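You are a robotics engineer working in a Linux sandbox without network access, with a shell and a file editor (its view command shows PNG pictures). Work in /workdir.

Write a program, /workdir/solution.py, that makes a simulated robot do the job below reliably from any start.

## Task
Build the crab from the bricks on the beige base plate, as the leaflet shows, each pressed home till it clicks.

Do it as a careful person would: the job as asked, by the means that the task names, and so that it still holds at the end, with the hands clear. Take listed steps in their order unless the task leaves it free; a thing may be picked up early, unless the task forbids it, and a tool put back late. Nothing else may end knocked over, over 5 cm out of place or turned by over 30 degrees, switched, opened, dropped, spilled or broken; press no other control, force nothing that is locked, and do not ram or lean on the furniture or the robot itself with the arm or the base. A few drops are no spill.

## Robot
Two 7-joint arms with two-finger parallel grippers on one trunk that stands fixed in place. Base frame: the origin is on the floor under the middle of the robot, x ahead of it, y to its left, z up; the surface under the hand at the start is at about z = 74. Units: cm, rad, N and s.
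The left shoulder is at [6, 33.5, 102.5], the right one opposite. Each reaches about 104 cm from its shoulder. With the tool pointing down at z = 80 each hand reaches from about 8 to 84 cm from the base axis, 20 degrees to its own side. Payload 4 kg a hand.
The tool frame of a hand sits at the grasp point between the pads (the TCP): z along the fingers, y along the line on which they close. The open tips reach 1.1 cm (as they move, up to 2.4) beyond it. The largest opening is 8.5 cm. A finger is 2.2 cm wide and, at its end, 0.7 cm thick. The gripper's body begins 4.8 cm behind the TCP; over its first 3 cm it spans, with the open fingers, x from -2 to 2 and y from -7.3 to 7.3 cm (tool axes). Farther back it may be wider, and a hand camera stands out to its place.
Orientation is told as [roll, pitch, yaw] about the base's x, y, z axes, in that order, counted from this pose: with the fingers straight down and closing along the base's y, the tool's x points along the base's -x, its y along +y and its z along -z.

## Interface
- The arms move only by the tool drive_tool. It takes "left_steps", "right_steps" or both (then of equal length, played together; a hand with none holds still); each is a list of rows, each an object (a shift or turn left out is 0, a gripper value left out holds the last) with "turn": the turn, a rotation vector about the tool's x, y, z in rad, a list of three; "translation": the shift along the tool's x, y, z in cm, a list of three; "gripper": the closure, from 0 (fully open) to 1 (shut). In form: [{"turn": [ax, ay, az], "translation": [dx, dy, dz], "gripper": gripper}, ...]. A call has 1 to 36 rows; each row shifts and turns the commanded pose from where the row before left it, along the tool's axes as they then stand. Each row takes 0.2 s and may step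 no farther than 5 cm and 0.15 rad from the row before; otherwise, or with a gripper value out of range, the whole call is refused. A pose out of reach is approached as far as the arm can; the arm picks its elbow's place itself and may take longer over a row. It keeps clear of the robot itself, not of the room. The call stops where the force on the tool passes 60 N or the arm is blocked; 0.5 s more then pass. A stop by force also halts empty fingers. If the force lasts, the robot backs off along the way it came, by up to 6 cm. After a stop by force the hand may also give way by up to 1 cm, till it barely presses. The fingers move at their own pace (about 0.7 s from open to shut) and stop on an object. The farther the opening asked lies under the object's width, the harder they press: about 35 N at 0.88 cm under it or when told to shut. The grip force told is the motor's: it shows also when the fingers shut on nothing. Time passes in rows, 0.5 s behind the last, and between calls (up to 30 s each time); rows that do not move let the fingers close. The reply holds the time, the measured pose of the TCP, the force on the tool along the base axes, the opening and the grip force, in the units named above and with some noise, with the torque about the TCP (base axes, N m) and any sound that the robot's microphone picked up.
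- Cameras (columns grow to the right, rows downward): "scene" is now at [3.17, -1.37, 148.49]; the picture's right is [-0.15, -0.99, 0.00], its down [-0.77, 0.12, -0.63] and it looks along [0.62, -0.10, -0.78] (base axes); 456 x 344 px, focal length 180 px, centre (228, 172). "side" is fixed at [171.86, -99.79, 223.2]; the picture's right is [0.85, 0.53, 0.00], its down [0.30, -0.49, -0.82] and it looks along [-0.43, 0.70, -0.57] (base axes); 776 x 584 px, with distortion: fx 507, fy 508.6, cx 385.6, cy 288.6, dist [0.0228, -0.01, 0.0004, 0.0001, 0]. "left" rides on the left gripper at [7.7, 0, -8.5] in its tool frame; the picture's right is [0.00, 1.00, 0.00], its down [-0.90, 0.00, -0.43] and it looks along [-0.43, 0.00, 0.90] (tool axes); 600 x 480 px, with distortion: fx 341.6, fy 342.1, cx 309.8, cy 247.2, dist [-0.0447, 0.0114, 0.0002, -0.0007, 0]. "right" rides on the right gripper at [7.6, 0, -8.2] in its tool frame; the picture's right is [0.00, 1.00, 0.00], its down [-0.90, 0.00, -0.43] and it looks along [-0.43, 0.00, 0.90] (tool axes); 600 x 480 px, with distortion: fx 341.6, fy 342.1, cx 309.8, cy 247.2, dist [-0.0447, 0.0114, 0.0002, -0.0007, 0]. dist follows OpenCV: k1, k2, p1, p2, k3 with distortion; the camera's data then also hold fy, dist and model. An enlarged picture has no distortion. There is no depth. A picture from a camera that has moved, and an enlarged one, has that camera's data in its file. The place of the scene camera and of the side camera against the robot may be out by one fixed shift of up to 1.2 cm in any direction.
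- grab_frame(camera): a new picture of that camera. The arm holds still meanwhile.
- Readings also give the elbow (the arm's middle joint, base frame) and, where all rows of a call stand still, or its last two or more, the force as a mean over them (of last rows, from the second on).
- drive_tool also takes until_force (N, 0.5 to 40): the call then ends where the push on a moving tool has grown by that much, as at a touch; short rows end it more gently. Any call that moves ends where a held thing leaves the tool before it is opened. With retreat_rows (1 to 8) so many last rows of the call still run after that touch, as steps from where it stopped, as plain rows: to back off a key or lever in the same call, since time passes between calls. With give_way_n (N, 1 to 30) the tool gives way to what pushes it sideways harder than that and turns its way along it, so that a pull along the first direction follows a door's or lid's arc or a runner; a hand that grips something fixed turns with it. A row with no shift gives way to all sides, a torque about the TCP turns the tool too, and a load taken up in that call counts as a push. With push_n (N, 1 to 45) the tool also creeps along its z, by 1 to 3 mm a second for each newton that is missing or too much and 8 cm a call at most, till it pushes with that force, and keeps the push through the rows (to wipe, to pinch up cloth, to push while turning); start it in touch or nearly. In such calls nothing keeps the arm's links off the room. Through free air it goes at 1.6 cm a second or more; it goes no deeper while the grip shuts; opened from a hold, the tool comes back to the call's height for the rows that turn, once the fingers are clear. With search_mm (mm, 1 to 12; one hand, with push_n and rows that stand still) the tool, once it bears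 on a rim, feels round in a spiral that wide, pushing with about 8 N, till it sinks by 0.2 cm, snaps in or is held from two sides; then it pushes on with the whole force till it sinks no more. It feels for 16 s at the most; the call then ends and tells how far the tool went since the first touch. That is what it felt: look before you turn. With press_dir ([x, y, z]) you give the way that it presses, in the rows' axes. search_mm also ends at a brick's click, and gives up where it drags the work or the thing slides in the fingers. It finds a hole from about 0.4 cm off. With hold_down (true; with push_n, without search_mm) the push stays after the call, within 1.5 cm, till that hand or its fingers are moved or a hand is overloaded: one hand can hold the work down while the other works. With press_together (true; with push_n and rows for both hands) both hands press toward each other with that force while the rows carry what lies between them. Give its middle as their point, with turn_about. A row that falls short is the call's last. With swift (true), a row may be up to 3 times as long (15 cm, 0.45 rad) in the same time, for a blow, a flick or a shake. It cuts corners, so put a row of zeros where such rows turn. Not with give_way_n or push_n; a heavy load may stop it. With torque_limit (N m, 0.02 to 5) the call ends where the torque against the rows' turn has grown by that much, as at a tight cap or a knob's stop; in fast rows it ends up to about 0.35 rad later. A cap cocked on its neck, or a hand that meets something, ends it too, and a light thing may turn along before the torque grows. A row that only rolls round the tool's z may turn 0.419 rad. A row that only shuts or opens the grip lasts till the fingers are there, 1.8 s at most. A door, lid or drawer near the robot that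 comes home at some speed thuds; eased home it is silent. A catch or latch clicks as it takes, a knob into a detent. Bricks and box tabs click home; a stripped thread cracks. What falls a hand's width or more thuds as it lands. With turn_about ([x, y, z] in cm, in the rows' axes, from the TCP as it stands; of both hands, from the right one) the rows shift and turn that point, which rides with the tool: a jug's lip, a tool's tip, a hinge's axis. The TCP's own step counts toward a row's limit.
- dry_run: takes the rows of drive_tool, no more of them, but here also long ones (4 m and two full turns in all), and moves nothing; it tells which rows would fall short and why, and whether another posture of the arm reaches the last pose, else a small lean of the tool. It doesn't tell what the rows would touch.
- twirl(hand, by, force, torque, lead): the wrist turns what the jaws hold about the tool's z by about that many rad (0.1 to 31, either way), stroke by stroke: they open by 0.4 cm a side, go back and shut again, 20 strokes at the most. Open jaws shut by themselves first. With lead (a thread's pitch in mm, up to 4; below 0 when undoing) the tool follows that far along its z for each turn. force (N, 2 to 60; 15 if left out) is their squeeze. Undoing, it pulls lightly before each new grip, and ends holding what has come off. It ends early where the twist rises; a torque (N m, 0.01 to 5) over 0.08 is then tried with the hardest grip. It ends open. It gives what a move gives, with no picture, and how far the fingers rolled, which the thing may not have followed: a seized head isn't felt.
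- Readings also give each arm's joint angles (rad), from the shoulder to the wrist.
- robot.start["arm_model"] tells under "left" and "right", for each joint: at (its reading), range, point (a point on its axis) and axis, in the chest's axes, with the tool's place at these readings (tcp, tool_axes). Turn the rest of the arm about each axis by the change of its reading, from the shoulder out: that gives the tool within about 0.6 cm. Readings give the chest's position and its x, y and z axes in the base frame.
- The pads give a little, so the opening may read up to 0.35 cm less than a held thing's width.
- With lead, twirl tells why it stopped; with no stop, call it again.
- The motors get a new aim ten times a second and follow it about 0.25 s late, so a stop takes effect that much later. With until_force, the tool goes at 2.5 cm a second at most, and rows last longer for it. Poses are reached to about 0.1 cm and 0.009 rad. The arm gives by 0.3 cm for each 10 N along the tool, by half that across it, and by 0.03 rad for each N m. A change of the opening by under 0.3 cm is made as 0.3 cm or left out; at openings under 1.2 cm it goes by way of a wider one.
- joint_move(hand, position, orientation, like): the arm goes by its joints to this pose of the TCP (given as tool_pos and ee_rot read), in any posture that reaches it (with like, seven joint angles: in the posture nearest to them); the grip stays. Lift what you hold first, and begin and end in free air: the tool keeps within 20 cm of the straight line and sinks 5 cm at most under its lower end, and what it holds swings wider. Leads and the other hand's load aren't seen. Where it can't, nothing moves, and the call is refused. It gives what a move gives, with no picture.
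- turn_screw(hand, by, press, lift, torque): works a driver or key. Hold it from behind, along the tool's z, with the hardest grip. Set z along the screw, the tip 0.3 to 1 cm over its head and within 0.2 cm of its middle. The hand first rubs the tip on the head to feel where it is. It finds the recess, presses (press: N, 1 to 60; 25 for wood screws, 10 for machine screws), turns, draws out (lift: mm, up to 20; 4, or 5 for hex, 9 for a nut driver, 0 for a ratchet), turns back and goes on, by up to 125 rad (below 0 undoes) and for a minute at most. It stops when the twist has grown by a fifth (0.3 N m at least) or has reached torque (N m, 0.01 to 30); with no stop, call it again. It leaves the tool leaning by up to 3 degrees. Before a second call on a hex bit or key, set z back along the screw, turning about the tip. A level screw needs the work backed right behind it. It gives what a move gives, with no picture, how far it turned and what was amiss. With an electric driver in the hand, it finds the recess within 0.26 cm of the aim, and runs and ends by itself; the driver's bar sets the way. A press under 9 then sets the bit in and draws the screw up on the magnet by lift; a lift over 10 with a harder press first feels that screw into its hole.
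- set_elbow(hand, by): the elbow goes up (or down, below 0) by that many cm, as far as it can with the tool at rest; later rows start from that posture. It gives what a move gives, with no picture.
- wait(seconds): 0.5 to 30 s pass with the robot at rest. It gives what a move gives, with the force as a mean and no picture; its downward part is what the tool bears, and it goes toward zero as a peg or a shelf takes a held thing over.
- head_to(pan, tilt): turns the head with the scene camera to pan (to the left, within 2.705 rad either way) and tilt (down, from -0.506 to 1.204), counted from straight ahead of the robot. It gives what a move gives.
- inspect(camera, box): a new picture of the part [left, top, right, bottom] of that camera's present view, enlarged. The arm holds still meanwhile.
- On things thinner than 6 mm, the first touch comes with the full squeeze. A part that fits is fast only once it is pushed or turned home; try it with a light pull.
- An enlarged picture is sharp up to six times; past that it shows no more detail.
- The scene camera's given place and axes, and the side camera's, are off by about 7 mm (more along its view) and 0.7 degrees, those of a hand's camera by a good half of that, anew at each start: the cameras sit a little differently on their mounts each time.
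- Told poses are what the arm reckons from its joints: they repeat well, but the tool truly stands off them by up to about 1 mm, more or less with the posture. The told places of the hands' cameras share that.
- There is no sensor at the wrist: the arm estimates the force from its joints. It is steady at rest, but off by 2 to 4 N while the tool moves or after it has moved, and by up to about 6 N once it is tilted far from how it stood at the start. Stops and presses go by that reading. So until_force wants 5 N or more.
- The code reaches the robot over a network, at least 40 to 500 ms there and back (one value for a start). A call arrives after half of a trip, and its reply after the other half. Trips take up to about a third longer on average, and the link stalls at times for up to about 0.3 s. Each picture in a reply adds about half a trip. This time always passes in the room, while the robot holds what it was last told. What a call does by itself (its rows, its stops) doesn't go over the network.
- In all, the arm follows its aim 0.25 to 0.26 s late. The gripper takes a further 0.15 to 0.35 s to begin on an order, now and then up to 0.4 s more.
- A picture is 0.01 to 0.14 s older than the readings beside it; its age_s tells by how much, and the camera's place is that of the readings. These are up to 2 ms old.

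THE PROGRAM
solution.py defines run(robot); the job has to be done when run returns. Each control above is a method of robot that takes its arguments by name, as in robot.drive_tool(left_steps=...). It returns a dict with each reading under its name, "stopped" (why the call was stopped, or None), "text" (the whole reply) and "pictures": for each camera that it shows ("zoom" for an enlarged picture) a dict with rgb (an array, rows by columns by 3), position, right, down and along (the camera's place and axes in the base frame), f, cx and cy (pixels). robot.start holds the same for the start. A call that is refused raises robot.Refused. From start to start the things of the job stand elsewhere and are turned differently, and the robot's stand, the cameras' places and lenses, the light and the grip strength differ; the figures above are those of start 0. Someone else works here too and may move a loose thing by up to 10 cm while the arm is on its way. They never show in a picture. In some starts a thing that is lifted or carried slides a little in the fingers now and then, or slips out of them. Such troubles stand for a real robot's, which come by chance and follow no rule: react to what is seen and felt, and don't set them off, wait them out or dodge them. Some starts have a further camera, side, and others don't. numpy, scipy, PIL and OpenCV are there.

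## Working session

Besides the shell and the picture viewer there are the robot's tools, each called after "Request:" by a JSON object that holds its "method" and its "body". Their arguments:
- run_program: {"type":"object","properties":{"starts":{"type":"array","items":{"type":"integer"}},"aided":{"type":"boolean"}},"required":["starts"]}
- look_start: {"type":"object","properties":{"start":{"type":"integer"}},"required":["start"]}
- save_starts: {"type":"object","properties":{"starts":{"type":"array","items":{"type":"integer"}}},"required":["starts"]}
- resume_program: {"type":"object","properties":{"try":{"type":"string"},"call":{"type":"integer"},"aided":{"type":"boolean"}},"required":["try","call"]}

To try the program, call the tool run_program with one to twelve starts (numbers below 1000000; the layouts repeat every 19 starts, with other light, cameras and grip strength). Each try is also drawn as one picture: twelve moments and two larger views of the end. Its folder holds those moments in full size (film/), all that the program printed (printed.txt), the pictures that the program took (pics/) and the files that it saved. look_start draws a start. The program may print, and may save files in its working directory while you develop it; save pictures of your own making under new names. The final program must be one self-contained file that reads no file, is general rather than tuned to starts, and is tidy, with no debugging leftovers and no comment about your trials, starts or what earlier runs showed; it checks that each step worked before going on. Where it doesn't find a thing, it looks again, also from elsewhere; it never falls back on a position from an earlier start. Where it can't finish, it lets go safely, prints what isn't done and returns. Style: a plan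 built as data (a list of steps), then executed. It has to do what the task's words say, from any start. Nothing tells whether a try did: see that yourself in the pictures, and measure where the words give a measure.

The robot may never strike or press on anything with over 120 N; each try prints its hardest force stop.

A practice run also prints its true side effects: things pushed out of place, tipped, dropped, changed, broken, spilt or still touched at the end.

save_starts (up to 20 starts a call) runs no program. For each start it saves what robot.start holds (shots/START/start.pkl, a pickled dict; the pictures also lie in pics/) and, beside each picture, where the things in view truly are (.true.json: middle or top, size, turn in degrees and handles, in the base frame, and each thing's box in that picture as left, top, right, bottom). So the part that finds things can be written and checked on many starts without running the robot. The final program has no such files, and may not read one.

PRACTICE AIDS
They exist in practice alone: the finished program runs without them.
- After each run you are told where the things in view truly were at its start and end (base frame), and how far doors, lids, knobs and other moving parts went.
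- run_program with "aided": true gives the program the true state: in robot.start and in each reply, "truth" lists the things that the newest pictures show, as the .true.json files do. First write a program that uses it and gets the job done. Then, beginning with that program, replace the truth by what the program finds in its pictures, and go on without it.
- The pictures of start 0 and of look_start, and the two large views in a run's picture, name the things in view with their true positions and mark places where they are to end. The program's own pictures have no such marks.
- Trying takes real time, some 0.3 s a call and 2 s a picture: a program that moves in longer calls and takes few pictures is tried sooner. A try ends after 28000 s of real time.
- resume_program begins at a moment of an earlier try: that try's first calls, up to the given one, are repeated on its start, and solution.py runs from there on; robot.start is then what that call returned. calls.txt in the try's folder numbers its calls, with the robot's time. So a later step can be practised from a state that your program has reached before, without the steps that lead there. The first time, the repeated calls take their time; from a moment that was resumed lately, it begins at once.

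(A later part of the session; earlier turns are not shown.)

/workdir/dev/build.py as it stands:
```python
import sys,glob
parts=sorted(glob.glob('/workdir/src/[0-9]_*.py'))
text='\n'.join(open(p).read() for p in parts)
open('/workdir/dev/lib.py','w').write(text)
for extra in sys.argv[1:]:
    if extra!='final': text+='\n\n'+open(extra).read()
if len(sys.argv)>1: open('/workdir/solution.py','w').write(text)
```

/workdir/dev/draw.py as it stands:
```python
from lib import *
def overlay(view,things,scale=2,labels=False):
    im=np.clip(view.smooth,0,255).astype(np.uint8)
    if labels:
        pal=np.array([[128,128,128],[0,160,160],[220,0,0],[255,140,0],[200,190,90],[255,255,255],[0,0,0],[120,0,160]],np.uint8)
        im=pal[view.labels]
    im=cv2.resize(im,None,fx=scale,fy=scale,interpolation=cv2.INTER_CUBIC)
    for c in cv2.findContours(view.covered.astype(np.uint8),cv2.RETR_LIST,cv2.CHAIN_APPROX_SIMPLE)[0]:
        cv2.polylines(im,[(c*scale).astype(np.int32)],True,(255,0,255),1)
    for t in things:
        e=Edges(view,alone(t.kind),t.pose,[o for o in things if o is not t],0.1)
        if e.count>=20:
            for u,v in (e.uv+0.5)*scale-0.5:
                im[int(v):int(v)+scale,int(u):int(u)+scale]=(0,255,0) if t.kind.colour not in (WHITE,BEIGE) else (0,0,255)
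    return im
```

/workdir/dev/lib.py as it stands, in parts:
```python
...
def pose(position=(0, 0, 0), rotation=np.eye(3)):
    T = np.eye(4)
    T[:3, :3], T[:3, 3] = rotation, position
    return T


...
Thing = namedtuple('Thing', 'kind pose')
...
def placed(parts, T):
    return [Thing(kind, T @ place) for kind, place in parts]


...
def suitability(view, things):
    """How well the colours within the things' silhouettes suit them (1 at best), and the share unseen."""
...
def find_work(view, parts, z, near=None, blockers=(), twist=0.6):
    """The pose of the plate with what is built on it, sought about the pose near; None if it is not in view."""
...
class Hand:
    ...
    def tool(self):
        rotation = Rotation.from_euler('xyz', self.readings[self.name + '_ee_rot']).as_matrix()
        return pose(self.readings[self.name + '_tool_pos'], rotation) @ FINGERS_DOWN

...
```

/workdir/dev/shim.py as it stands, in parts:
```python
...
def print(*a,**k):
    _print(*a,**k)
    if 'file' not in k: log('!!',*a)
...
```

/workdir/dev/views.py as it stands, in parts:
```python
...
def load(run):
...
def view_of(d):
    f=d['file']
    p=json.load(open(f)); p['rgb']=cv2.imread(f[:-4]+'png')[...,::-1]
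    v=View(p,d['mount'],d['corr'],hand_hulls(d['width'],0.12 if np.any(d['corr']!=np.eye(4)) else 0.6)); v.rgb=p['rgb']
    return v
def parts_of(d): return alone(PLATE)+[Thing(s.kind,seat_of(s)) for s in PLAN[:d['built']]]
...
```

```bash
cd /workdir; sed -n 1,60p runs/028_start60/log.txt | cut -c1-330; cat runs/028_start60/calls.txt | sed -n 15,30p | cut -c1-400
```

```text
> survey [[56,20,24,0.00]] #2 2s
    .3 3 l 6 [49.93, 36.06, 93.98] [0.002, -0.003, 0.403] F [-0.5, -0.5, -0.7] w 8.52 0.1 
    .4 4 r 5 [55.98, -19.94, 98.01] [-0.002, 0.0, -0.131] F [-0.5, 1.4, 1.1] w 8.52 0.0 
  saw #5 5 of 4 plate (71.58 -13.87 72.99 y-111.5 t0.3)
    .6 10 r 5 [49.99, -35.97, 93.99] [0.007, 0.002, -0.456] F [-1.2, 0.9, -0.1] w 8.52 0.1 
    .7 12 l 5 [55.96, 20.01, 97.99] [0.0, 0.0, 0.14] F [-1.2, -0.5, 0.0] w 8.52 0.0 
  saw #8 11 of 14 plate (71.59 -13.35 74.26 y-111.5 t0.1)
< survey [view#5,view#8]
> tune left #8 19s
    .9 18 l 7 [59.02, 24.0, 79.53] [0.0, 0.005, 0.22] F [-0.8, -1.7, -1.3] w 1.03 0.1 
    .10 21 l 16 [58.99, 24.06, 76.43] [0.0, 0.005, 0.22] F [-1.1, 0.0, -0.1] w 1.03 0.1 the force on the tool change
    .11 22 l 6 [67.95, 24.49, 90.13] [0.003, -0.004, 0.33] F [-0.5, -1.7, -0.4] w 8.52 0.1 
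  saw #12 7 of 15 
    .13 29 l 17 [61.19, 25.84, 90.03] [-0.002, -0.002, 2.432] F [0.3, -1.1, -1.1] w 8.52 0.0 
  saw #14 5 of 15 
    .15 34 l 17 [63.45, 19.34, 90.08] [0.007, 0.0, -1.752] F [-0.6, -1.1, -0.6] w 8.52 0.0 
  saw #16 5 of 15 
  saw #12 7 of 15 
  saw #14 5 of 15 
  saw #16 5 of 15 
  calibration [-0.0774 -0.2982  0.0507  0.0005 -0.0015 -0.0006] table 74.05510717510819
  saw #12 7 of 15 
  saw #14 5 of 15 
  saw #16 5 of 15 
  calibration [-0.0721 -0.3018  0.0583  0.0005 -0.0016 -0.0007] table 74.05510717510819
> tune right #16 69s
    .17 49 l 6 [49.96, 35.83, 94.04] [0.003, 0.0, -1.455] F [-0.1, 0.1, -1.3] w 8.52 0.0 
    .18 51 r 8 [58.44, -14.83, 79.58] [0.002, -0.002, -0.054] F [0.3, -0.1, -0.7] w 0.91 0.1 
    .19 54 r 16 [58.48, -14.88, 76.38] [0.002, -0.002, -0.056] F [0.6, -1.0, 2.2] w 0.91 0.0 the force on the tool change
    .20 57 r 6 [68.25, -15.65, 87.99] [0.002, 0.002, -0.174] F [-0.3, 1.3, 0.4] w 8.47 0.0  right hand out of reach, approached as far as the arm can: row 5 (row 5: joint 7 at its end (1 is at
!! trying again, as the right hand did not get where it was sent
> survey [[54,34,32,0.00],[56,20,24,0.00],[72,28,24,0.20],[70,8,24,0.30]] #20 82s
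    .21 60 r 8 [52.34, -35.01, 104.04] [0.007, 0.003, -0.396] F [0.4, 1.3, 0.9] w 8.47 0.1 
!! trying again, as the right hand did not get where it was sent
> survey [[54,34,32,0.00],[56,20,24,0.00],[72,28,24,0.20],[70,8,24,0.30]] #21 83s
    .22 61 r 2 [52.28, -33.22, 104.04] [0.005, 0.004, -0.361] F [0.0, -0.6, 0.6] w 8.47 0.1 
!! trying again, as the right hand did not get where it was sent
> survey [[54,34,32,0.00],[56,20,24,0.00],[72,28,24,0.20],[70,8,24,0.30]] #22 84s
    .23 62 r 2 [52.26, -32.16, 104.05] [0.005, 0.003, -0.337] F [0.9, 0.5, 0.2] w 8.47 0.2 
!! trying again, as the right hand did not get where it was sent
> survey [[54,34,32,0.00],[56,20,24,0.00],[72,28,24,0.20],[70,8,24,0.30]] #23 85s
    .24 63 r 2 [52.24, -32.08, 104.04] [0.005, 0.003, -0.337] F [0.8, -0.1, 0.0] w 8.47 0.1 
!! trying again, as the right hand did not get where it was sent
> survey [[54,34,32,0.00],[56,20,24,0.00],[72,28,24,0.20],[70,8,24,0.30]] #24 85s
    .25 64 r 2 [52.34, -35.92, 104.06] [0.003, 0.003, -0.414] F [-0.1, 1.1, 0.2] w 8.47 0.1 
!! trying again, as the right hand did not get where it was sent
> survey [[54,34,32,0.00],[56,20,24,0.00],[72,28,24,0.20],[70,8,24,0.30]] #25 86s
    .26 65 r 2 [52.39, -36.33, 104.08] [0.003, 0.004, -0.422] F [0.9, 0.3, 0.2] w 8.47 0.0 
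!! trying again, as the right hand did not get where it was sent
> survey [[54,34,32,0.00],[56,20,24,0.00],[72,28,24,0.20],[70,8,24,0.30]] #26 87s
    .27 66 r 2 [52.31, -34.88, 104.04] [0.004, 0.003, -0.396] F [-0.1, 0.2, -1.1] w 8.47 0.1 
!! trying again, as the right hand did not get where it was sent
> survey [[54,34,32,0.00],[56,20,24,0.00],[72,28,24,0.20],[70,8,24,0.30]] #27 88s
    .28 67 r 2 [52.33, -35.51, 104.05] [0.004, 0.004, -0.405] F [-0.1, 0.1, -0.5] w 8.47 0.0 
!! trying again, as the right hand did not get where it was sent
> survey [[54,34,32,0.00],[56,20,24,0.00],[72,28,24,0.20],[70,8,24,0.30]] #28 88s
    .29 68 r 2 [52.33, -34.57, 104.05] [0.004, 0.004, -0.387] F [0.3, -0.2, -0.6] w 8.47 0.1 
!! trying again, as the right hand did not get where it was sent
> survey [[54,34,32,0.00],[56,20,24,0.00],[72,28,24,0.20],[70,8,24,0.30]] #29 89s
    .30 70 r 2 [52.37, -36.48, 104.06] [0.002, 0.004, -0.426] F [0.5, 1.3, 0.8] w 8.47 0.1 
15 34.2 s drive_tool
16 34.5 s inspect
17 48.8 s drive_tool
18 51.1 s drive_tool
19 54.3 s drive_tool
20 57.2 s drive_tool
21 59.6 s drive_tool
22 60.7 s drive_tool
23 61.8 s drive_tool
24 62.9 s drive_tool
25 64.0 s drive_tool
26 65.1 s drive_tool
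27 66.3 s drive_tool
28 67.4 s drive_tool
29 68.5 s drive_tool
30 69.6 s drive_tool
```

```bash
cd /workdir; dev/S 85 135 runs/028_start16
```

```text
.85 232 r 4 [69.46 -8.9 82.63] [.005 -.002 -1.162] F [-1.7 .0 .1] w 6.05 .1
 fit beige base plate (63.66 -11.46 74.04 y-66.9 t.2) d [.027 -.02 -.035 -.001 -.003 -0. ] o.85 e1505
 fit beige base plate (63.66 -11.46 74.04 y-66.9 t.2) d [-0. 0. 0. 0. -0. 0.] o.85 e1506
 fit white 2x4 (69.54 -8.95 74.71 y-67.0 t.3) d [-.003 -.004 .012 -.003 -0. -.001] o.84 e167
< stand_back [.003 -.005 .013 -.001 -.003 -.001]
== state 86 built 1
> take step2[1] #86 286s
> pick left white 2x4(71.19 10.03 74.00 y82.4 t.1) grip(71.19 10.03 76.44 y-7.6 t.1)w6.36 #86 286s
.87 236 r 9 [49.87 -35.94 94.04] [.002 -.002 -1.588] F [-.5 .5 -1.2] w 6.05 .0
.88 239 l 14 [71.02 9.96 85.52] [-.002 .006 3.005] F [.6 .1 3.1] w 8.53 .0
 saw #89 5 of 19
.90 243 l 4 [71.09 9.92 78.53] [-.002 .006 3.005] F [1.8 -.2 .8] w 7.72 .1
.91 244 l 5 [71.26 10.04 76.4] [.004 -.004 3.006] F [-.3 -1.2 1.9] w 7.72 .1
.92 246 l 1 [71.26 10.05 76.43] [.003 -.004 3.012] F [-.4 -.7 2.5] w 6.37 29.6
> put_down step=step2[1] #92 296s
.93 248 l 7 [59.44 6.99 79.62] [.003 .0 -3.142] F [.0 .8 .7] w 6.37 29.5
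.94 252 l 12 [59.56 6.96 76.46] [.003 .0 3.141] F [.6 -1.1 3.2] w 6.37 30.1 touch
.95 254 l 4 [59.5 6.96 79.5] [.003 .0 3.141] F [1.5 -.2 .2] w 7.64 .0
> pick right white 2x4(59.53 6.95 74.01 y90.0 t.0) grip(59.53 6.95 76.99 y-90.0 t.0)w3.16 #95 302s
.96 256 l 10 [50.05 36.02 94.03] [-.002 .004 -2.632] F [1.0 -.1 -.9] w 7.64 .1
.97 262 r 24 [59.43 6.94 85.86] [.002 .0 1.566] F [.7 -1.3 -1.5] w 5.43 .1
 saw #98 3 of 19
.99 265 r 4 [59.43 6.86 79.21] [.003 .0 1.567] F [-.1 -1.4 .0] w 4.43 .0
.100 267 r 6 [59.6 6.9 77.05] [.003 .0 1.567] F [.0 -.8 -.1] w 4.43 .1
.101 268 r 1 [59.59 6.88 77.11] [.003 .0 1.567] F [.1 -.7 -.2] w 3.16 30.1
> lower_to_seat step2[1] #101 312s
.102 271 r 8 [63.51 -11.49 81.25] [-.003 .005 1.97] F [-.6 -1.3 -.5] w 3.16 29.6
 fit white 2x4 (63.58 -11.46 78.20 y-67.2 t.4) d [-.012 .154 .042 .002 0. -.002] o.74 e143
 fit white 2x4 (63.58 -11.45 78.19 y-67.2 t.3) d [-.015 .166 .035 .005 .001 -.003] o.75 e144
 fit white 2x4 (63.65 -11.58 78.33 y-67.1 t1.1) d [-.072 -.024 .171 -.011 -.007 0. ] o.50 e99
 fit white 2x4 (63.42 -11.57 78.29 y-67.1 t.6) d [-.046 .094 .134 -.003 -.001 0. ] o.48 e29
 fit beige base plate (63.70 -11.44 74.07 y-66.9 t.1) d [.041 -.232 -.002 -0. -.002 0. ] o.84 e1129
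 fit beige base plate (63.70 -11.44 74.07 y-66.9 t.1) d [-0. -0. 0. -0. -0. -0.] o.84 e1126
.104 273 r 6 [63.74 -11.56 78.64] [-.003 .005 1.979] F [-1.0 -1.0 .3] w 3.16 30.0
> touch_down step2[1] #104 317s
 fit white 2x4 (63.77 -11.58 75.58 y-66.7 t.3) d [-0. 0. -.001 .001 0. -0. ] o.78 e144
 fit white 2x4 (63.77 -11.56 75.57 y-66.8 t.3) d [-.002 .011 -.008 .004 0. -.001] o.78 e145
 fit beige base plate (63.67 -11.44 74.07 y-66.9 t.1) d [-.033 .003 -.003 -0. 0. 0. ] o.84 e1085
.106 275 r 4 [63.74 -11.57 78.15] [-.003 .005 1.979] F [-1.3 -.8 .9] w 3.16 30.0 touch
< touch_down (63.67 -11.58 77.70 y-66.7 t.2)
> find_studs step2[1] (63.67 -11.58 77.70 y-66.7 t.2) #106 319s
.107 281 r 24 [63.48 -11.49 78.17] [.005 .002 1.979] F [-.6 -.3 4.2] w 3.16 29.9
 fit white 2x4 (63.50 -11.49 75.13 y-66.7 t.2) d [.001 -.001 .003 .001 0. -0. ] o.78 e144
 fit white 2x4 (63.50 -11.48 75.13 y-66.8 t.3) d [-.002 .012 -.002 .006 .002 -.002] o.78 e145
 fit beige base plate (63.46 -11.28 74.09 y-67.2 t.1) d [-.208 .155 .021 -0. 0. -.006] o.83 e1067
.109 288 r 30 [63.34 -11.36 78.15] [.007 -.002 1.972] F [-1.1 1.0 4.0] w 3.16 30.0
 fit white 2x4 (63.35 -11.35 75.10 y-67.2 t.5) d [-.001 .002 .001 .001 0. -0. ] o.77 e144
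 fit white 2x4 (63.35 -11.33 75.09 y-67.2 t.6) d [-.004 .016 -.007 .005 .001 -.001] o.78 e146
 fit beige base plate (63.34 -11.27 74.07 y-67.3 t.1) d [-.127 .014 -.022 0. -0. -.001] o.84 e1076
.111 295 r 30 [63.47 -12.05 78.04] [.005 .002 1.969] F [-1.4 -.5 3.3] w 3.16 29.9
 fit white 2x4 (63.47 -12.04 75.01 y-67.3 t.2) d [-.001 .001 .001 .001 0. -0. ] o.78 e147
 fit white 2x4 (63.47 -12.03 75.00 y-67.4 t.3) d [-.003 .014 -.007 .004 .001 -.001] o.79 e150
 fit beige base plate (63.16 -11.17 74.06 y-67.8 t.1) d [-.178 .098 -.014 -.002 0. -.009] o.53 e-97
< find_studs False
> lower_to_seat step2[1] #112 343s
.113 297 r 4 [63.08 -11.31 81.23] [.003 .002 1.96] F [.4 -.9 -2.5] w 3.16 29.5
 fit white 2x4 (63.14 -11.33 77.97 y-68.0 t.2) d [.018 -.028 -.213 -.001 -0. -.001] o.80 e146
 fit white 2x4 (63.13 -11.30 77.93 y-68.0 t.4) d [.003 .007 -.258 .002 .001 -.002] o.82 e152
 fit white 2x4 (63.34 -11.62 78.30 y-67.4 t2.6) d [.083 -.363 .115 -.045 -.02 .008] o.58 e49
 fit white 2x4 (62.96 -11.32 77.86 y-68.0 t.8) d [-.039 .038 -.323 .01 .003 -.001] o.54 e31
 fit beige base plate (64.56 -11.21 74.07 y-68.1 t.4) d [-.352 -.285 -0. -.002 .007 -.006] o.46 e-285
 fit beige base plate (64.57 -11.20 74.07 y-68.1 t.6) d [.011 .006 -.003 -.003 .002 0. ] o.47 e-274
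!! trying again as the base plate is not where it was seen
> look_at_work #114 347s
.115 299 r 6 [61.97 -8.45 88.1] [.003 .002 1.96] F [-.1 .0 -2.1] w 3.16 29.7
 saw #116 0 of 18
.117 309 r 36 [66.14 -11.27 92.37] [.0 .003 -.033] F [-1.2 .0 -2.2] w 3.16 29.6
.118 310 r 2 [66.18 -11.3 96.11] [.002 .002 -.033] F [-.1 -1.2 -2.1] w 3.16 30.3
 saw #119 4 of 18
> survey #119 365s
.120 317 r 19 [54.03 -35.59 106.15] [-.002 .007 -.443] F [-.2 .0 -1.7] w 3.16 29.7
 saw #121 2 of 16
.122 322 r 15 [56.0 -25.03 98.19] [.0 .003 -.23] F [-.9 .2 -.9] w 3.16 30.3
 saw #123 2 of 16
.124 327 r 14 [71.94 -23.04 98.14] [.08 -.178 -.253] F [-1.3 -.3 -1.2] w 3.16 29.9
 saw #125 3 of 16
.126 332 r 12 [70.01 -13.0 98.09] [.122 -.274 -.107] F [-1.2 -.4 .3] w 3.16 29.8
 saw #127 2 of 16
.128 338 r 16 [49.97 -36.0 94.17] [-.002 .005 -.473] F [-1.1 -.6 -1.8] w 3.16 29.6 heard: thud
.129 343 l 24 [53.99 35.41 105.95] [.007 -.005 .433] F [.0 .7 .9] w 8.53 .0
 saw #130 7 of 16
.131 346 l 4 [55.94 24.9 97.91] [.005 -.004 .228] F [.8 -.7 1.0] w 8.53 .1
 saw #132 7 of 16
.133 351 l 5 [71.96 22.8 97.99] [-.075 -.183 .245] F [.3 .4 2.4] w 8.53 .0
 saw #134 6 of 16
.135 354 l 4 [69.85 12.84 97.98] [-.117 -.279 .1] F [.1 1.0 2.1] w 8.53 .1
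< survey [view#121,view#123,view#125,view#127]
!! trying again as the base plate is not to be seen
```

```bash
cd /workdir; grep -l "out of reach" runs/*/log.txt; grep -h "out of reach" runs/*/log.txt | cut -c1-260 | head -20; python - <<'P'
import pickle
s=pickle.load(open('shots/0/start.pkl','rb'))
print(s.keys())
print(s['arm_model']['right'])
P
```

```text
runs/028_start60/log.txt
    .20 57 r 6 [68.25, -15.65, 87.99] [0.002, 0.002, -0.174] F [-0.3, 1.3, 0.4] w 8.47 0.0  right hand out of reach, approached as far as the arm can: row 5 (row 5: joint 7 at its end (1 is at
dict_keys(['stopped', 'text', 'clock', 'left_tool_pos', 'left_ee_rot', 'left_wrist_force', 'left_moment', 'left_width', 'left_gripper_force', 'left_joint angles', 'left_elbow', 'right_tool_pos', 'right_ee_rot', 'right_wrist_force', 'right_moment', 'right_width', 'right_gripper_force', 'right_joint angles', 'right_elbow', 'chest position', 'chest axes', 'head pan, tilt', 'pictures', 'arm_model'])
{'at': [-0.29863, 0.48712, -0.89221, 1.38562, 0.37315, 1.44374, 2.55586], 'range': [[-3.05433, 3.05433], [-2.19911, 2.19911], [-3.05433, 3.05433], [0.03491, 2.53073], [-3.05433, 3.05433], [-2.04204, 2.04204], [-3.05433, 3.05433]], 'point': [[6.0, -33.0, -12.84], [5.84, -33.51, 0.0], [15.07, -37.02, 18.59], [24.17, -39.41, 37.42], [41.14, -27.53, 35.02], [49.91, -21.73, 33.68], [49.88, -21.67, 16.94]], 'axis': [[0.0, 0.0, 1.0], [0.2943, 0.9557, 0.0], [-0.4473, 0.1377, -0.8837], [-0.4728, 0.8023, 0.3644], [-0.8286, -0.5455, 0.126], [-0.5496, 0.8354, 0.0028], [0.001, -0.0027, 1.0]], 'slides': [False, False, False, False, False, False, False], 'tcp': [49.87, -21.63, 2.74], 'tool_axes': [[-1.0, 0.0039, 0.001], [0.0039, 1.0, 0.0027], [-0.001, 0.0027, -1.0]]}
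```

```bash
cd /workdir; dev/S 0 60 runs/028_start64 | grep -v "^\.\|^> survey\|^< survey" | head -90
```

```text
 saw #5 5 of 5
 saw #8 11 of 15 plate (73.13 -13.38 74.12 y-79.9 t.2)
> tune left #8 19s
 saw #12 9 of 16
 saw #14 5 of 16
 saw #16 5 of 17
 saw #12 9 of 17
 saw #14 5 of 17
 saw #16 5 of 17
 calibration [.372 -.114 -.1364 -.0016 .0028 .0009] table 74.06510717510818
 saw #12 9 of 17
 saw #14 5 of 17
 saw #16 5 of 17
 calibration [.3706 -.1149 -.139 -.0017 .0029 .0009] table 74.06510717510818
> tune right #16 72s
 saw #21 2 of 19
 saw #23 2 of 19
 saw #25 2 of 19
 saw #21 2 of 19
 saw #23 2 of 19
 saw #25 2 of 19
 calibration None table 74.0552646605464
!! trying again as the right camera showed too little to steer by
 saw #27 8 of 20 plate (73.61 -13.04 73.06 y-80.2 t1.5)
 saw #29 6 of 20
 saw #31 4 of 20
 saw #33 6 of 20
 saw #36 9 of 20
 saw #38 10 of 20
 saw #40 7 of 20
 saw #42 9 of 20 plate (72.91 -12.89 74.09 y-80.0 t.0)
> tune right #42 177s
 saw #47 4 of 20
 saw #49 3 of 20
 saw #51 5 of 20
 saw #47 4 of 20
 saw #49 3 of 20
 saw #51 5 of 20
 calibration None table 74.06526466054639
!! trying again as the right camera showed too little to steer by
 saw #53 6 of 20
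 saw #55 7 of 20 plate (73.37 -12.91 73.48 y-79.9 t.4)
 saw #57 6 of 20
 saw #59 6 of 20
```

```bash
cd /workdir; grep -n "saw\|calib\|!!" runs/028_start64/log.txt | awk '/plate|calib|!!/' | head -70 | cut -c1-150; python dev/views.py runs/028_start64 5 21 23 25 47 49
```

```text
7:  saw #8 11 of 15 plate (73.13 -13.38 74.12 y-79.9 t0.2)
21:  calibration [ 0.372  -0.114  -0.1364 -0.0016  0.0028  0.0009] table 74.06510717510818
25:  calibration [ 0.3706 -0.1149 -0.139  -0.0017  0.0029  0.0009] table 74.06510717510818
39:  calibration None table 74.0552646605464
40:!! trying again, as the right camera showed too little to steer by
43:  saw #27 8 of 20 plate (73.61 -13.04 73.06 y-80.2 t1.5)
58:  saw #42 9 of 20 plate (72.91 -12.89 74.09 y-80.0 t0.0)
73:  calibration None table 74.06526466054639
74:!! trying again, as the right camera showed too little to steer by
79:  saw #55 7 of 20 plate (73.37 -12.91 73.48 y-79.9 t0.4)
88:  saw #64 11 of 20 plate (72.97 -12.92 74.13 y-79.9 t0.1)
92:  saw #68 8 of 20 plate (72.94 -12.89 74.09 y-80.0 t0.1)
107:  calibration None table 74.05510717510819
108:!! trying again, as the right camera showed too little to steer by
122:  saw #90 13 of 21 plate (72.94 -12.96 74.11 y-80.0 t0.1)
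126:  saw #94 7 of 21 plate (72.96 -12.88 74.08 y-80.0 t0.1)
137:  saw #103 6 of 21 plate (72.95 -12.29 73.35 y-79.8 t0.4)
140:  saw #103 6 of 21 plate (72.95 -12.29 73.35 y-79.8 t0.4)
141:  calibration None table 74.0552646605464
142:!! trying again, as the right camera showed too little to steer by
149:  saw #109 6 of 21 plate (73.46 -13.07 73.46 y-79.8 t0.3)
151:  saw #111 9 of 21 plate (73.66 -12.76 73.49 y-79.8 t0.3)
156:  saw #116 12 of 21 plate (72.97 -12.95 74.07 y-80.0 t0.1)
160:  saw #120 7 of 21 plate (72.97 -12.90 74.10 y-80.0 t0.2)
171:  saw #129 3 of 21 plate (72.96 -12.29 73.35 y-79.8 t0.4)
174:  saw #129 3 of 21 plate (72.96 -12.29 73.35 y-79.8 t0.4)
175:  calibration None table 74.03526466054639
176:!! trying again, as the right camera showed too little to steer by
179:  saw #131 8 of 21 plate (73.66 -12.96 72.90 y-79.9 t1.1)
194:  saw #146 9 of 21 plate (72.91 -12.89 74.10 y-80.0 t0.0)
203:  saw #153 4 of 21 plate (72.56 -13.05 73.37 y-79.8 t0.5)
207:  saw #153 4 of 21 plate (72.56 -13.05 73.37 y-79.8 t0.5)
209:  calibration None table 74.04578964335404
210:!! trying again, as the right camera showed too little to steer by
213:  saw #157 8 of 21 plate (73.28 -13.12 73.57 y-79.9 t0.4)
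228:  saw #172 9 of 21 plate (72.90 -12.90 74.08 y-80.0 t0.1)
239:  saw #181 3 of 21 plate (72.93 -12.30 73.33 y-79.8 t0.4)
242:  saw #181 3 of 21 plate (72.93 -12.30 73.33 y-79.8 t0.4)
243:  calibration None table 74.06510717510818
244:!! trying again, as the right camera showed too little to steer by
253:  saw #189 8 of 21 plate (73.62 -12.81 73.51 y-79.8 t0.2)
262:  saw #198 9 of 21 plate (72.96 -12.89 74.08 y-80.0 t0.1)
269:  saw #203 5 of 21 plate (73.43 -12.96 73.44 y-79.8 t0.2)
271:  saw #205 4 of 21 plate (72.57 -13.06 73.39 y-79.8 t0.5)
273:  saw #207 6 of 21 plate (72.92 -12.28 73.38 y-79.8 t0.4)
274:  saw #203 5 of 21 plate (73.43 -12.96 73.44 y-79.8 t0.2)
275:  saw #205 4 of 21 plate (72.57 -13.06 73.39 y-79.8 t0.5)
276:  saw #207 6 of 21 plate (72.92 -12.28 73.38 y-79.8 t0.4)
277:  calibration [ 0.2258 -0.061  -0.7469  0.0035 -0.0037 -0.0018] table 74.04549214717488
278:  saw #203 5 of 21 plate (72.98 -12.76 74.04 y-79.8 t0.2)
279:  saw #205 4 of 21 plate (72.97 -12.76 74.03 y-79.8 t0.4)
280:  saw #207 6 of 21 plate (72.98 -12.77 74.04 y-79.8 t0.1)
281:  calibration [ 0.1655 -0.0463 -0.7557  0.0038 -0.0018 -0.0011] table 74.04549214717488
286:  saw #211 8 of 8 plate (72.89 -12.78 74.06 y-79.8 t0.1)
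290:  saw #215 6 of 12 plate (72.97 -12.76 74.05 y-79.8 t0.0)
299:  saw #224 9 of 20 plate (72.95 -12.89 74.10 y-80.0 t0.1)
306:  saw #227 1 of 20 plate (72.99 -12.76 74.05 y-79.8 t0.1)
315:  saw #235 6 of 20 plate (63.01 -13.98 74.08 y-80.6 t0.1)
331:  saw #247 5 of 20 plate (63.01 -13.93 74.01 y-80.7 t0.1)
343:!! trying again, as the base plate is not where it was seen
369:!! trying again, as the base plate is not to be seen
373:  saw #277 2 of 19 plate (63.02 -13.95 74.05 y-80.6 t0.1)
565:  saw #377 4 of 16 plate (62.93 -14.04 74.01 y-79.0 t0.1)
614:  saw #403 2 of 15 plate (62.59 -14.10 74.01 y-79.1 t0.1)
704:  saw #449 3 of 13 plate (62.49 -14.18 74.00 y-79.5 t0.1)
755:  saw #477 3 of 12 plate (62.45 -14.08 74.02 y-79.5 t0.1)
949:  saw #577 2 of 8 plate (61.74 -14.14 74.00 y-79.4 t0.2)
1019:  saw #616 2 of 7 plate (61.57 -13.86 74.02 y-79.2 t0.2)
1111:  saw #664 3 of 5 plate (61.67 -13.96 74.00 y-78.8 t0.1)
1161:  saw #691 2 of 4 plate (61.48 -13.89 74.02 y-78.8 t0.0)
```

View /workdir/dev/a.png

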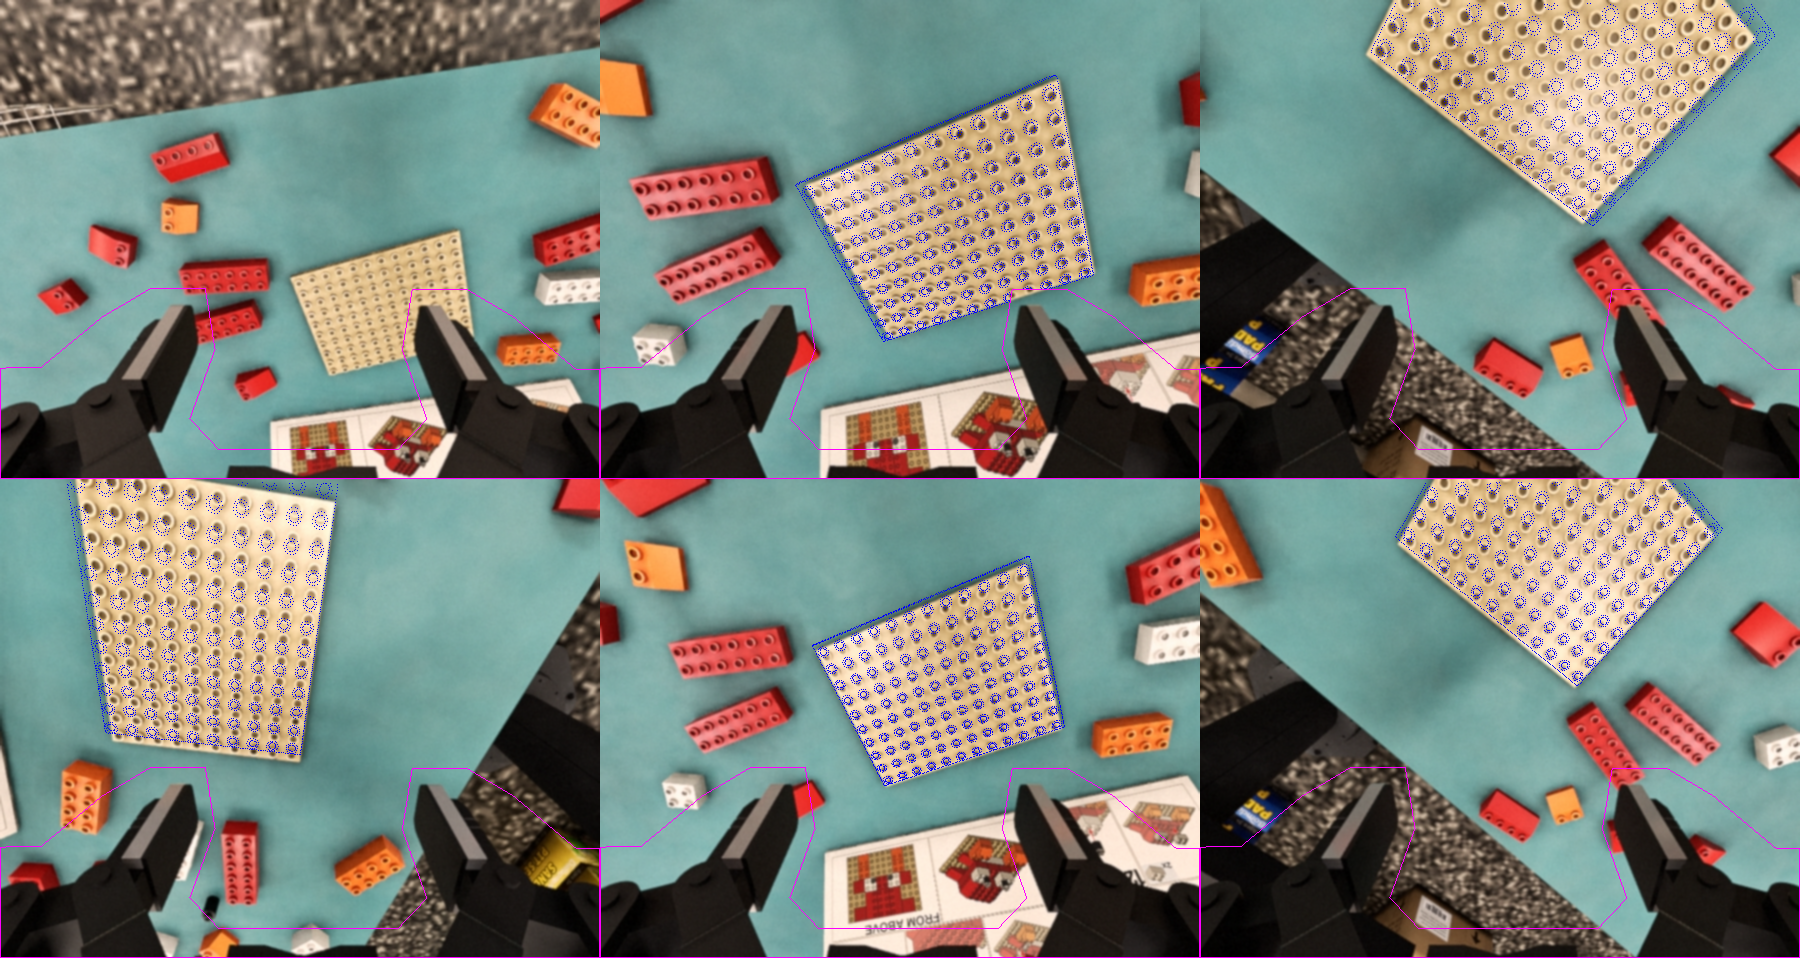

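```bash
cd /workdir; python dev/build.py; cat > dev/t26.py <<'P'
import sys; sys.path.insert(0,'/workdir/dev')
from views import *
import lib
run=sys.argv[1]; D=load(run)
_fit=lib.fit
def fit_(*a,**k):
    r=_fit(*a,**k); print('    fit',r.pose[:3,3].round(2),'o%.2f s%.2f e%.0f'%r[1:],'suit %.2f'%lib.suitability(a[0][0],placed(a[1],r.pose))[0]); return r
lib.fit=fit_
for n in map(int,sys.argv[2:]):
    d=D[n]; v=view_of(d); print(n,d['name'])
    held=[Thing(d['held'].kind,v.tool@d['held'].pose)] if d['held'] else []
    r=lib.find_work(v,parts_of(d),d['table'],d['work'],held); print('  ->',None if r is None else r[:3,3].round(2))
P
python dev/t26.py runs/028_start64 21 23 25 47 | cut -c1-120; dev/S 247 280 runs/028_start64
```

```text
21 right
  -> None
23 right
    fit [ 72.63 -12.72  74.01] o0.75 s0.38 e-57 suit 0.31
    fit [ 72.63 -12.76  73.94] o0.74 s0.40 e-11 suit 0.32
    fit [ 72.59 -13.01  73.35] o0.86 s0.73 e943 suit 0.34
    fit [ 72.59 -13.01  73.34] o0.85 s0.73 e943 suit 0.34
  -> None
25 right
    fit [ 72.61 -12.68  74.01] o0.56 s0.40 e-10 suit 0.31
    fit [ 72.64 -12.65  73.97] o0.60 s0.41 e41 suit 0.32
    fit [ 72.94 -12.29  73.35] o0.88 s0.73 e1375 suit 0.37
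    fit [ 72.94 -12.29  73.35] o0.88 s0.73 e1376 suit 0.37
  -> None
47 right
    fit [ 73.3  -12.86  73.84] o0.60 s0.47 e330 suit 0.34
    fit [ 73.43 -12.97  73.46] o0.82 s0.63 e1043 suit 0.35
    fit [ 73.44 -12.97  73.44] o0.83 s0.64 e1072 suit 0.35
    fit [ 73.44 -12.97  73.44] o0.83 s0.64 e1072 suit 0.35
    fit [ 73.36 -13.27  74.52] o0.54 s0.34 e-251 suit 0.26
    fit [ 73.37 -13.25  74.52] o0.55 s0.35 e-210 suit 0.26
    fit [ 73.42 -12.96  73.29] o0.59 s0.57 e773 suit 0.34
    fit [ 73.43 -12.97  73.43] o0.76 s0.63 e1010 suit 0.35
    fit [ 73.34 -13.47  75.04] o0.51 s0.31 e-397 suit 0.22
    fit [ 73.34 -13.45  75.02] o0.51 s0.31 e-381 suit 0.22
    fit [ 73.54 -13.15  72.68] o0.66 s0.46 e269 suit 0.34
    fit [ 73.54 -13.12  72.75] o0.66 s0.48 e348 suit 0.34
    fit [ 73.09 -12.33  75.42] o0.51 s0.30 e-462 suit 0.15
    fit [ 73.13 -12.39  75.28] o0.52 s0.30 e-439 suit 0.16
  -> None
 saw #247 5 of 20 plate (63.01 -13.93 74.01 y-80.7 t.1)
.248 757 r 4 [59.93 1.71 79.41] [-.004 .0 -3.136] F [-1.4 -1.2 .4] w 4.45 .1
.249 759 r 6 [59.98 1.6 76.99] [-.002 .0 3.14] F [-1.5 -.1 2.3] w 4.45 .0
.250 761 r 1 [60.01 1.62 77.06] [-.003 .0 3.14] F [-1.5 .2 2.4] w 3.15 32.1
> lower_to_seat step2[0] #250 801s
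.251 764 r 14 [69.29 -12.75 79.29] [-.002 -.005 1.739] F [-1.8 -.3 .5] w 3.15 31.8
 fit white 2x4 (69.24 -12.82 76.26 y-80.4 t.5) d [-.016 -.083 -.02 .003 0. .001] o.77 e130
 fit white 2x4 (69.24 -12.81 76.26 y-80.4 t.5) d [-.016 -.083 -.02 .003 0. .001] o.77 e130
 fit white 2x4 (69.34 -12.65 76.03 y-80.5 t1.9) d [-.057 .063 -.25 .027 .005 -.001] o.39 e-4
 fit white 2x4 (69.24 -12.82 76.26 y-80.4 t.5) d [.121 -.06 -.019 .003 0. .001] o.77 e131
 fit beige base plate (63.02 -13.92 73.99 y-80.7 t.0) d [.008 .013 -.052 0. 0. 0. ] o.79 e889
 fit beige base plate (63.02 -13.92 73.99 y-80.7 t.0) d [0. 0. -0. 0. 0. -0.] o.79 e890
!! trying again as the base plate is not where it was seen
> look_at_work #252 806s
.253 768 r 7 [62.38 -10.92 88.02] [.001 -.009 1.754] F [-1.7 1.6 .5] w 3.15 31.1
 saw #254 0 of 19
.255 778 r 36 [66.01 -14.05 88.04] [.007 .0 -.066] F [-2.9 .0 .9] w 3.15 32.0
.256 779 r 3 [65.97 -14.03 96.04] [.007 .0 -.066] F [-1.1 .2 .0] w 3.15 31.9
 saw #257 6 of 19
> survey #257 823s
.258 787 r 18 [54.07 -35.89 105.88] [.002 .005 -.443] F [-2.1 .1 .3] w 3.15 31.6
 saw #259 3 of 19
.260 794 r 15 [56.11 -26.23 97.94] [.004 -.002 -.25] F [-.7 -.7 -.3] w 3.15 31.4
 saw #261 4 of 19
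.262 800 r 14 [72.04 -21.74 98.01] [.082 -.184 -.23] F [-1.7 -.1 .9] w 3.15 31.5
 saw #263 4 of 19
.264 805 r 11 [70.0 -14.12 98.01] [.122 -.278 -.12] F [-1.8 -.8 .0] w 3.15 31.3
 saw #265 5 of 19
.266 812 r 16 [50.01 -36.01 93.94] [.007 .003 -.47] F [-2.7 1.4 -.3] w 3.15 32.3
.267 814 l 4 [53.94 35.92 106.01] [-.002 .002 .448] F [-1.0 -.9 .6] w 8.47 .1
 saw #268 7 of 19
.269 818 l 4 [56.03 26.15 97.97] [.0 .0 .255] F [1.0 .3 .9] w 8.47 .1
 saw #270 8 of 19
.271 822 l 5 [71.99 21.79 98.02] [-.075 -.183 .23] F [.3 .2 -.1] w 8.47 .1
 saw #272 6 of 19
.273 826 l 3 [69.96 14.15 98.07] [-.121 -.277 .127] F [.6 .2 .1] w 8.47 .0
 saw #274 7 of 19
< survey [view#259,view#261,view#263,view#265]
!! trying again as the base plate is not to be seen
> look_at_work #274 879s
.275 830 l 8 [49.94 36.0 94.03] [-.005 -.003 .471] F [.5 -.4 .2] w 8.47 .0
.276 834 r 14 [66.02 -14.07 88.05] [.007 .0 -.087] F [-1.9 .4 -.1] w 3.15 32.1
 saw #277 2 of 19 plate (63.02 -13.95 74.05 y-80.6 t.1)
> put_down step=step2[0] #277 888s
.278 840 r 15 [59.94 .98 80.2] [-.002 .009 -1.564] F [-2.4 .5 1.6] w 3.15 31.5
.279 844 r 12 [60.03 .92 77.06] [.0 .0 -1.58] F [-4.0 .5 2.3] w 3.15 31.4 touch
.280 846 r 4 [59.99 .92 80.08] [.0 .0 -1.58] F [-1.4 -1.3 1.1] w 4.45 .0
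== state 280 built 0
> take step2[0] #280 898s
> pick right white 2x4(60.06 1.03 74.05 y89.5 t.0) grip(60.06 1.03 77.03 y-90.5 t.0)w3.16 #280 898s
```

Request:
{"method": "save_starts", "body": {"starts": [200,201,202,203,204,205,206,207,208,209,210,211,212,213,214,215,216,217,218,64]}}

```text
shots/200: start.pkl, pics/000_scene.true.json, pics/000_right.true.json, pics/000_left.true.json, pics/000_side.true.json
shots/201: start.pkl, pics/000_scene.true.json, pics/000_right.true.json, pics/000_left.true.json, pics/000_side.true.json
shots/202: start.pkl, pics/000_scene.true.json, pics/000_right.true.json, pics/000_left.true.json, pics/000_side.true.json
shots/203: start.pkl, pics/000_scene.true.json, pics/000_right.true.json, pics/000_left.true.json, pics/000_side.true.json
shots/204: start.pkl, pics/000_scene.true.json, pics/000_right.true.json, pics/000_left.true.json, pics/000_side.true.json
shots/205: start.pkl, pics/000_scene.true.json, pics/000_right.true.json, pics/000_left.true.json, pics/000_side.true.json
shots/206: start.pkl, pics/000_scene.true.json, pics/000_right.true.json, pics/000_left.true.json, pics/000_side.true.json
shots/207: start.pkl, pics/000_scene.true.json, pics/000_right.true.json, pics/000_left.true.json, pics/000_side.true.json
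shots/208: start.pkl, pics/000_scene.true.json, pics/000_right.true.json, pics/000_left.true.json, pics/000_side.true.json
shots/209: start.pkl, pics/000_scene.true.json, pics/000_right.true.json, pics/000_left.true.json, pics/000_side.true.json
shots/210: start.pkl, pics/000_scene.true.json, pics/000_right.true.json, pics/000_left.true.json, pics/000_side.true.json
shots/211: start.pkl, pics/000_scene.true.json, pics/000_right.true.json, pics/000_left.true.json, pics/000_side.true.json
shots/212: start.pkl, pics/000_scene.true.json, pics/000_right.true.json, pics/000_left.true.json, pics/000_side.true.json
shots/213: start.pkl, pics/000_scene.true.json, pics/000_right.true.json, pics/000_left.true.json, pics/000_side.true.json
shots/214: start.pkl, pics/000_scene.true.json, pics/000_right.true.json, pics/000_left.true.json, pics/000_side.true.json
shots/215: start.pkl, pics/000_scene.true.json, pics/000_right.true.json, pics/000_left.true.json, pics/000_side.true.json
shots/216: start.pkl, pics/000_scene.true.json, pics/000_right.true.json, pics/000_left.true.json, pics/000_side.true.json
shots/217: start.pkl, pics/000_scene.true.json, pics/000_right.true.json, pics/000_left.true.json, pics/000_side.true.json
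shots/218: start.pkl, pics/000_scene.true.json, pics/000_right.true.json, pics/000_left.true.json, pics/000_side.true.json
shots/64: start.pkl, pics/000_scene.true.json, pics/000_right.true.json, pics/000_left.true.json, pics/000_side.true.json
```

```bash
cd /workdir; ls shots shots/0 shots/0/pics; python - <<'P'
import json
d=json.load(open('/workdir/shots/0/pics/'+sorted(__import__('os').listdir('/workdir/shots/0/pics'))[0]))
print(str(d)[:600])
import glob
f=glob.glob('/workdir/shots/0/pics/*right*true.json')[0]; print(str(json.load(open(f)))[:1500])
P
```

```text
shots:
0
1
10
11
12
13
14
15
16
17
18
2
200
201
202
203
204
205
206
207
208
209
210
211
212
213
214
215
216
217
218
3
4
5
6
64
7
8
9

shots/0:
pics
start.pkl

shots/0/pics:
000_left.json
000_left.png
000_left.true.json
000_right.json
000_right.png
000_right.true.json
000_scene.json
000_scene.png
000_scene.true.json
000_side.json
000_side.png
000_side.true.json
{'position': [35.31, 16.55, 116.74], 'right': [0.0011, 1.0, 0.0003], 'down': [0.9022, -0.0011, 0.4315], 'along': [0.4315, -0.0002, -0.9022], 'f': 341.6, 'cx': 309.8, 'cy': 247.2, 'fy': 342.1, 'dist': [-0.0447, 0.0114, 0.0002, -0.0007, 0], 'model': 'radial', 'age_s': 0.023}
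{'time_s': 0.0, 'things': [{'name': 'beige base plate', 'centre': [73.2, -11.7, 74.5], 'size': [19.2, 16.0, 1.1], 'yaw': -109.0, 'tilt': 0, 'foot_top_z': [74.0, 75.1], 'box': [299, 257, 464, 377]}, {'name': 'white two-by-four brick', 'centre': [71.0, 26.2, 75.2], 'size': [6.4, 3.2, 2.3], 'yaw': 81.0, 'tilt': 0, 'foot_top_z': [74.0, 76.3], 'box': [609, 297, 624, 323]}, {'name': 'white two-by-four brick', 'centre': [72.0, 11.1, 75.2], 'size': [6.4, 3.2, 2.3], 'yaw': -96.0, 'tilt': 0, 'foot_top_z': [74.0, 76.3], 'box': [508, 303, 565, 333]}, {'name': 'red two-by-three sloped brick', 'centre': [71.3, -50.0, 75.2], 'size': [4.8, 3.2, 2.3], 'yaw': -76.0, 'tilt': 0, 'foot_top_z': [74.0, 76.3], 'box': [95, 298, 136, 325]}, {'name': 'red two-by-three sloped brick', 'centre': [79.3, 17.2, 75.2], 'size': [4.8, 3.2, 2.3], 'yaw': -66.0, 'tilt': 0, 'foot_top_z': [74.0, 76.3], 'box': [539, 339, 580, 366]}, {'name': 'red two-by-three sloped brick', 'centre': [75.0, -30.1, 75.2], 'size': [4.8, 3.2, 2.3], 'yaw': 60.0, 'tilt': 0, 'foot_top_z': [74.0, 76.3], 'box': [232, 316, 273, 346]}, {'name': 'red two-by-three sloped brick', 'centre': [60.7, -46.5, 75.2], 'size': [4.8, 3.2, 2.3], 'yaw': -77.0, 'tilt': 0, 'foot_top_z': [74.0, 76.3], 'box': [99, 229, 144, 259]}, {'name': 'orange two-by-four brick', 'centre': [78.1, 8.6, 75.2], 'size': [6.4, 3.2, 2.3], 'yaw': -74.0, 'tilt': 0, 'foot_top_z': [74.0, 76.3], 'box': [489, 333, 533, 364]}, {'name': 'orange two-by-four brick', 'centre': [55.0, 8.2, 75
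```

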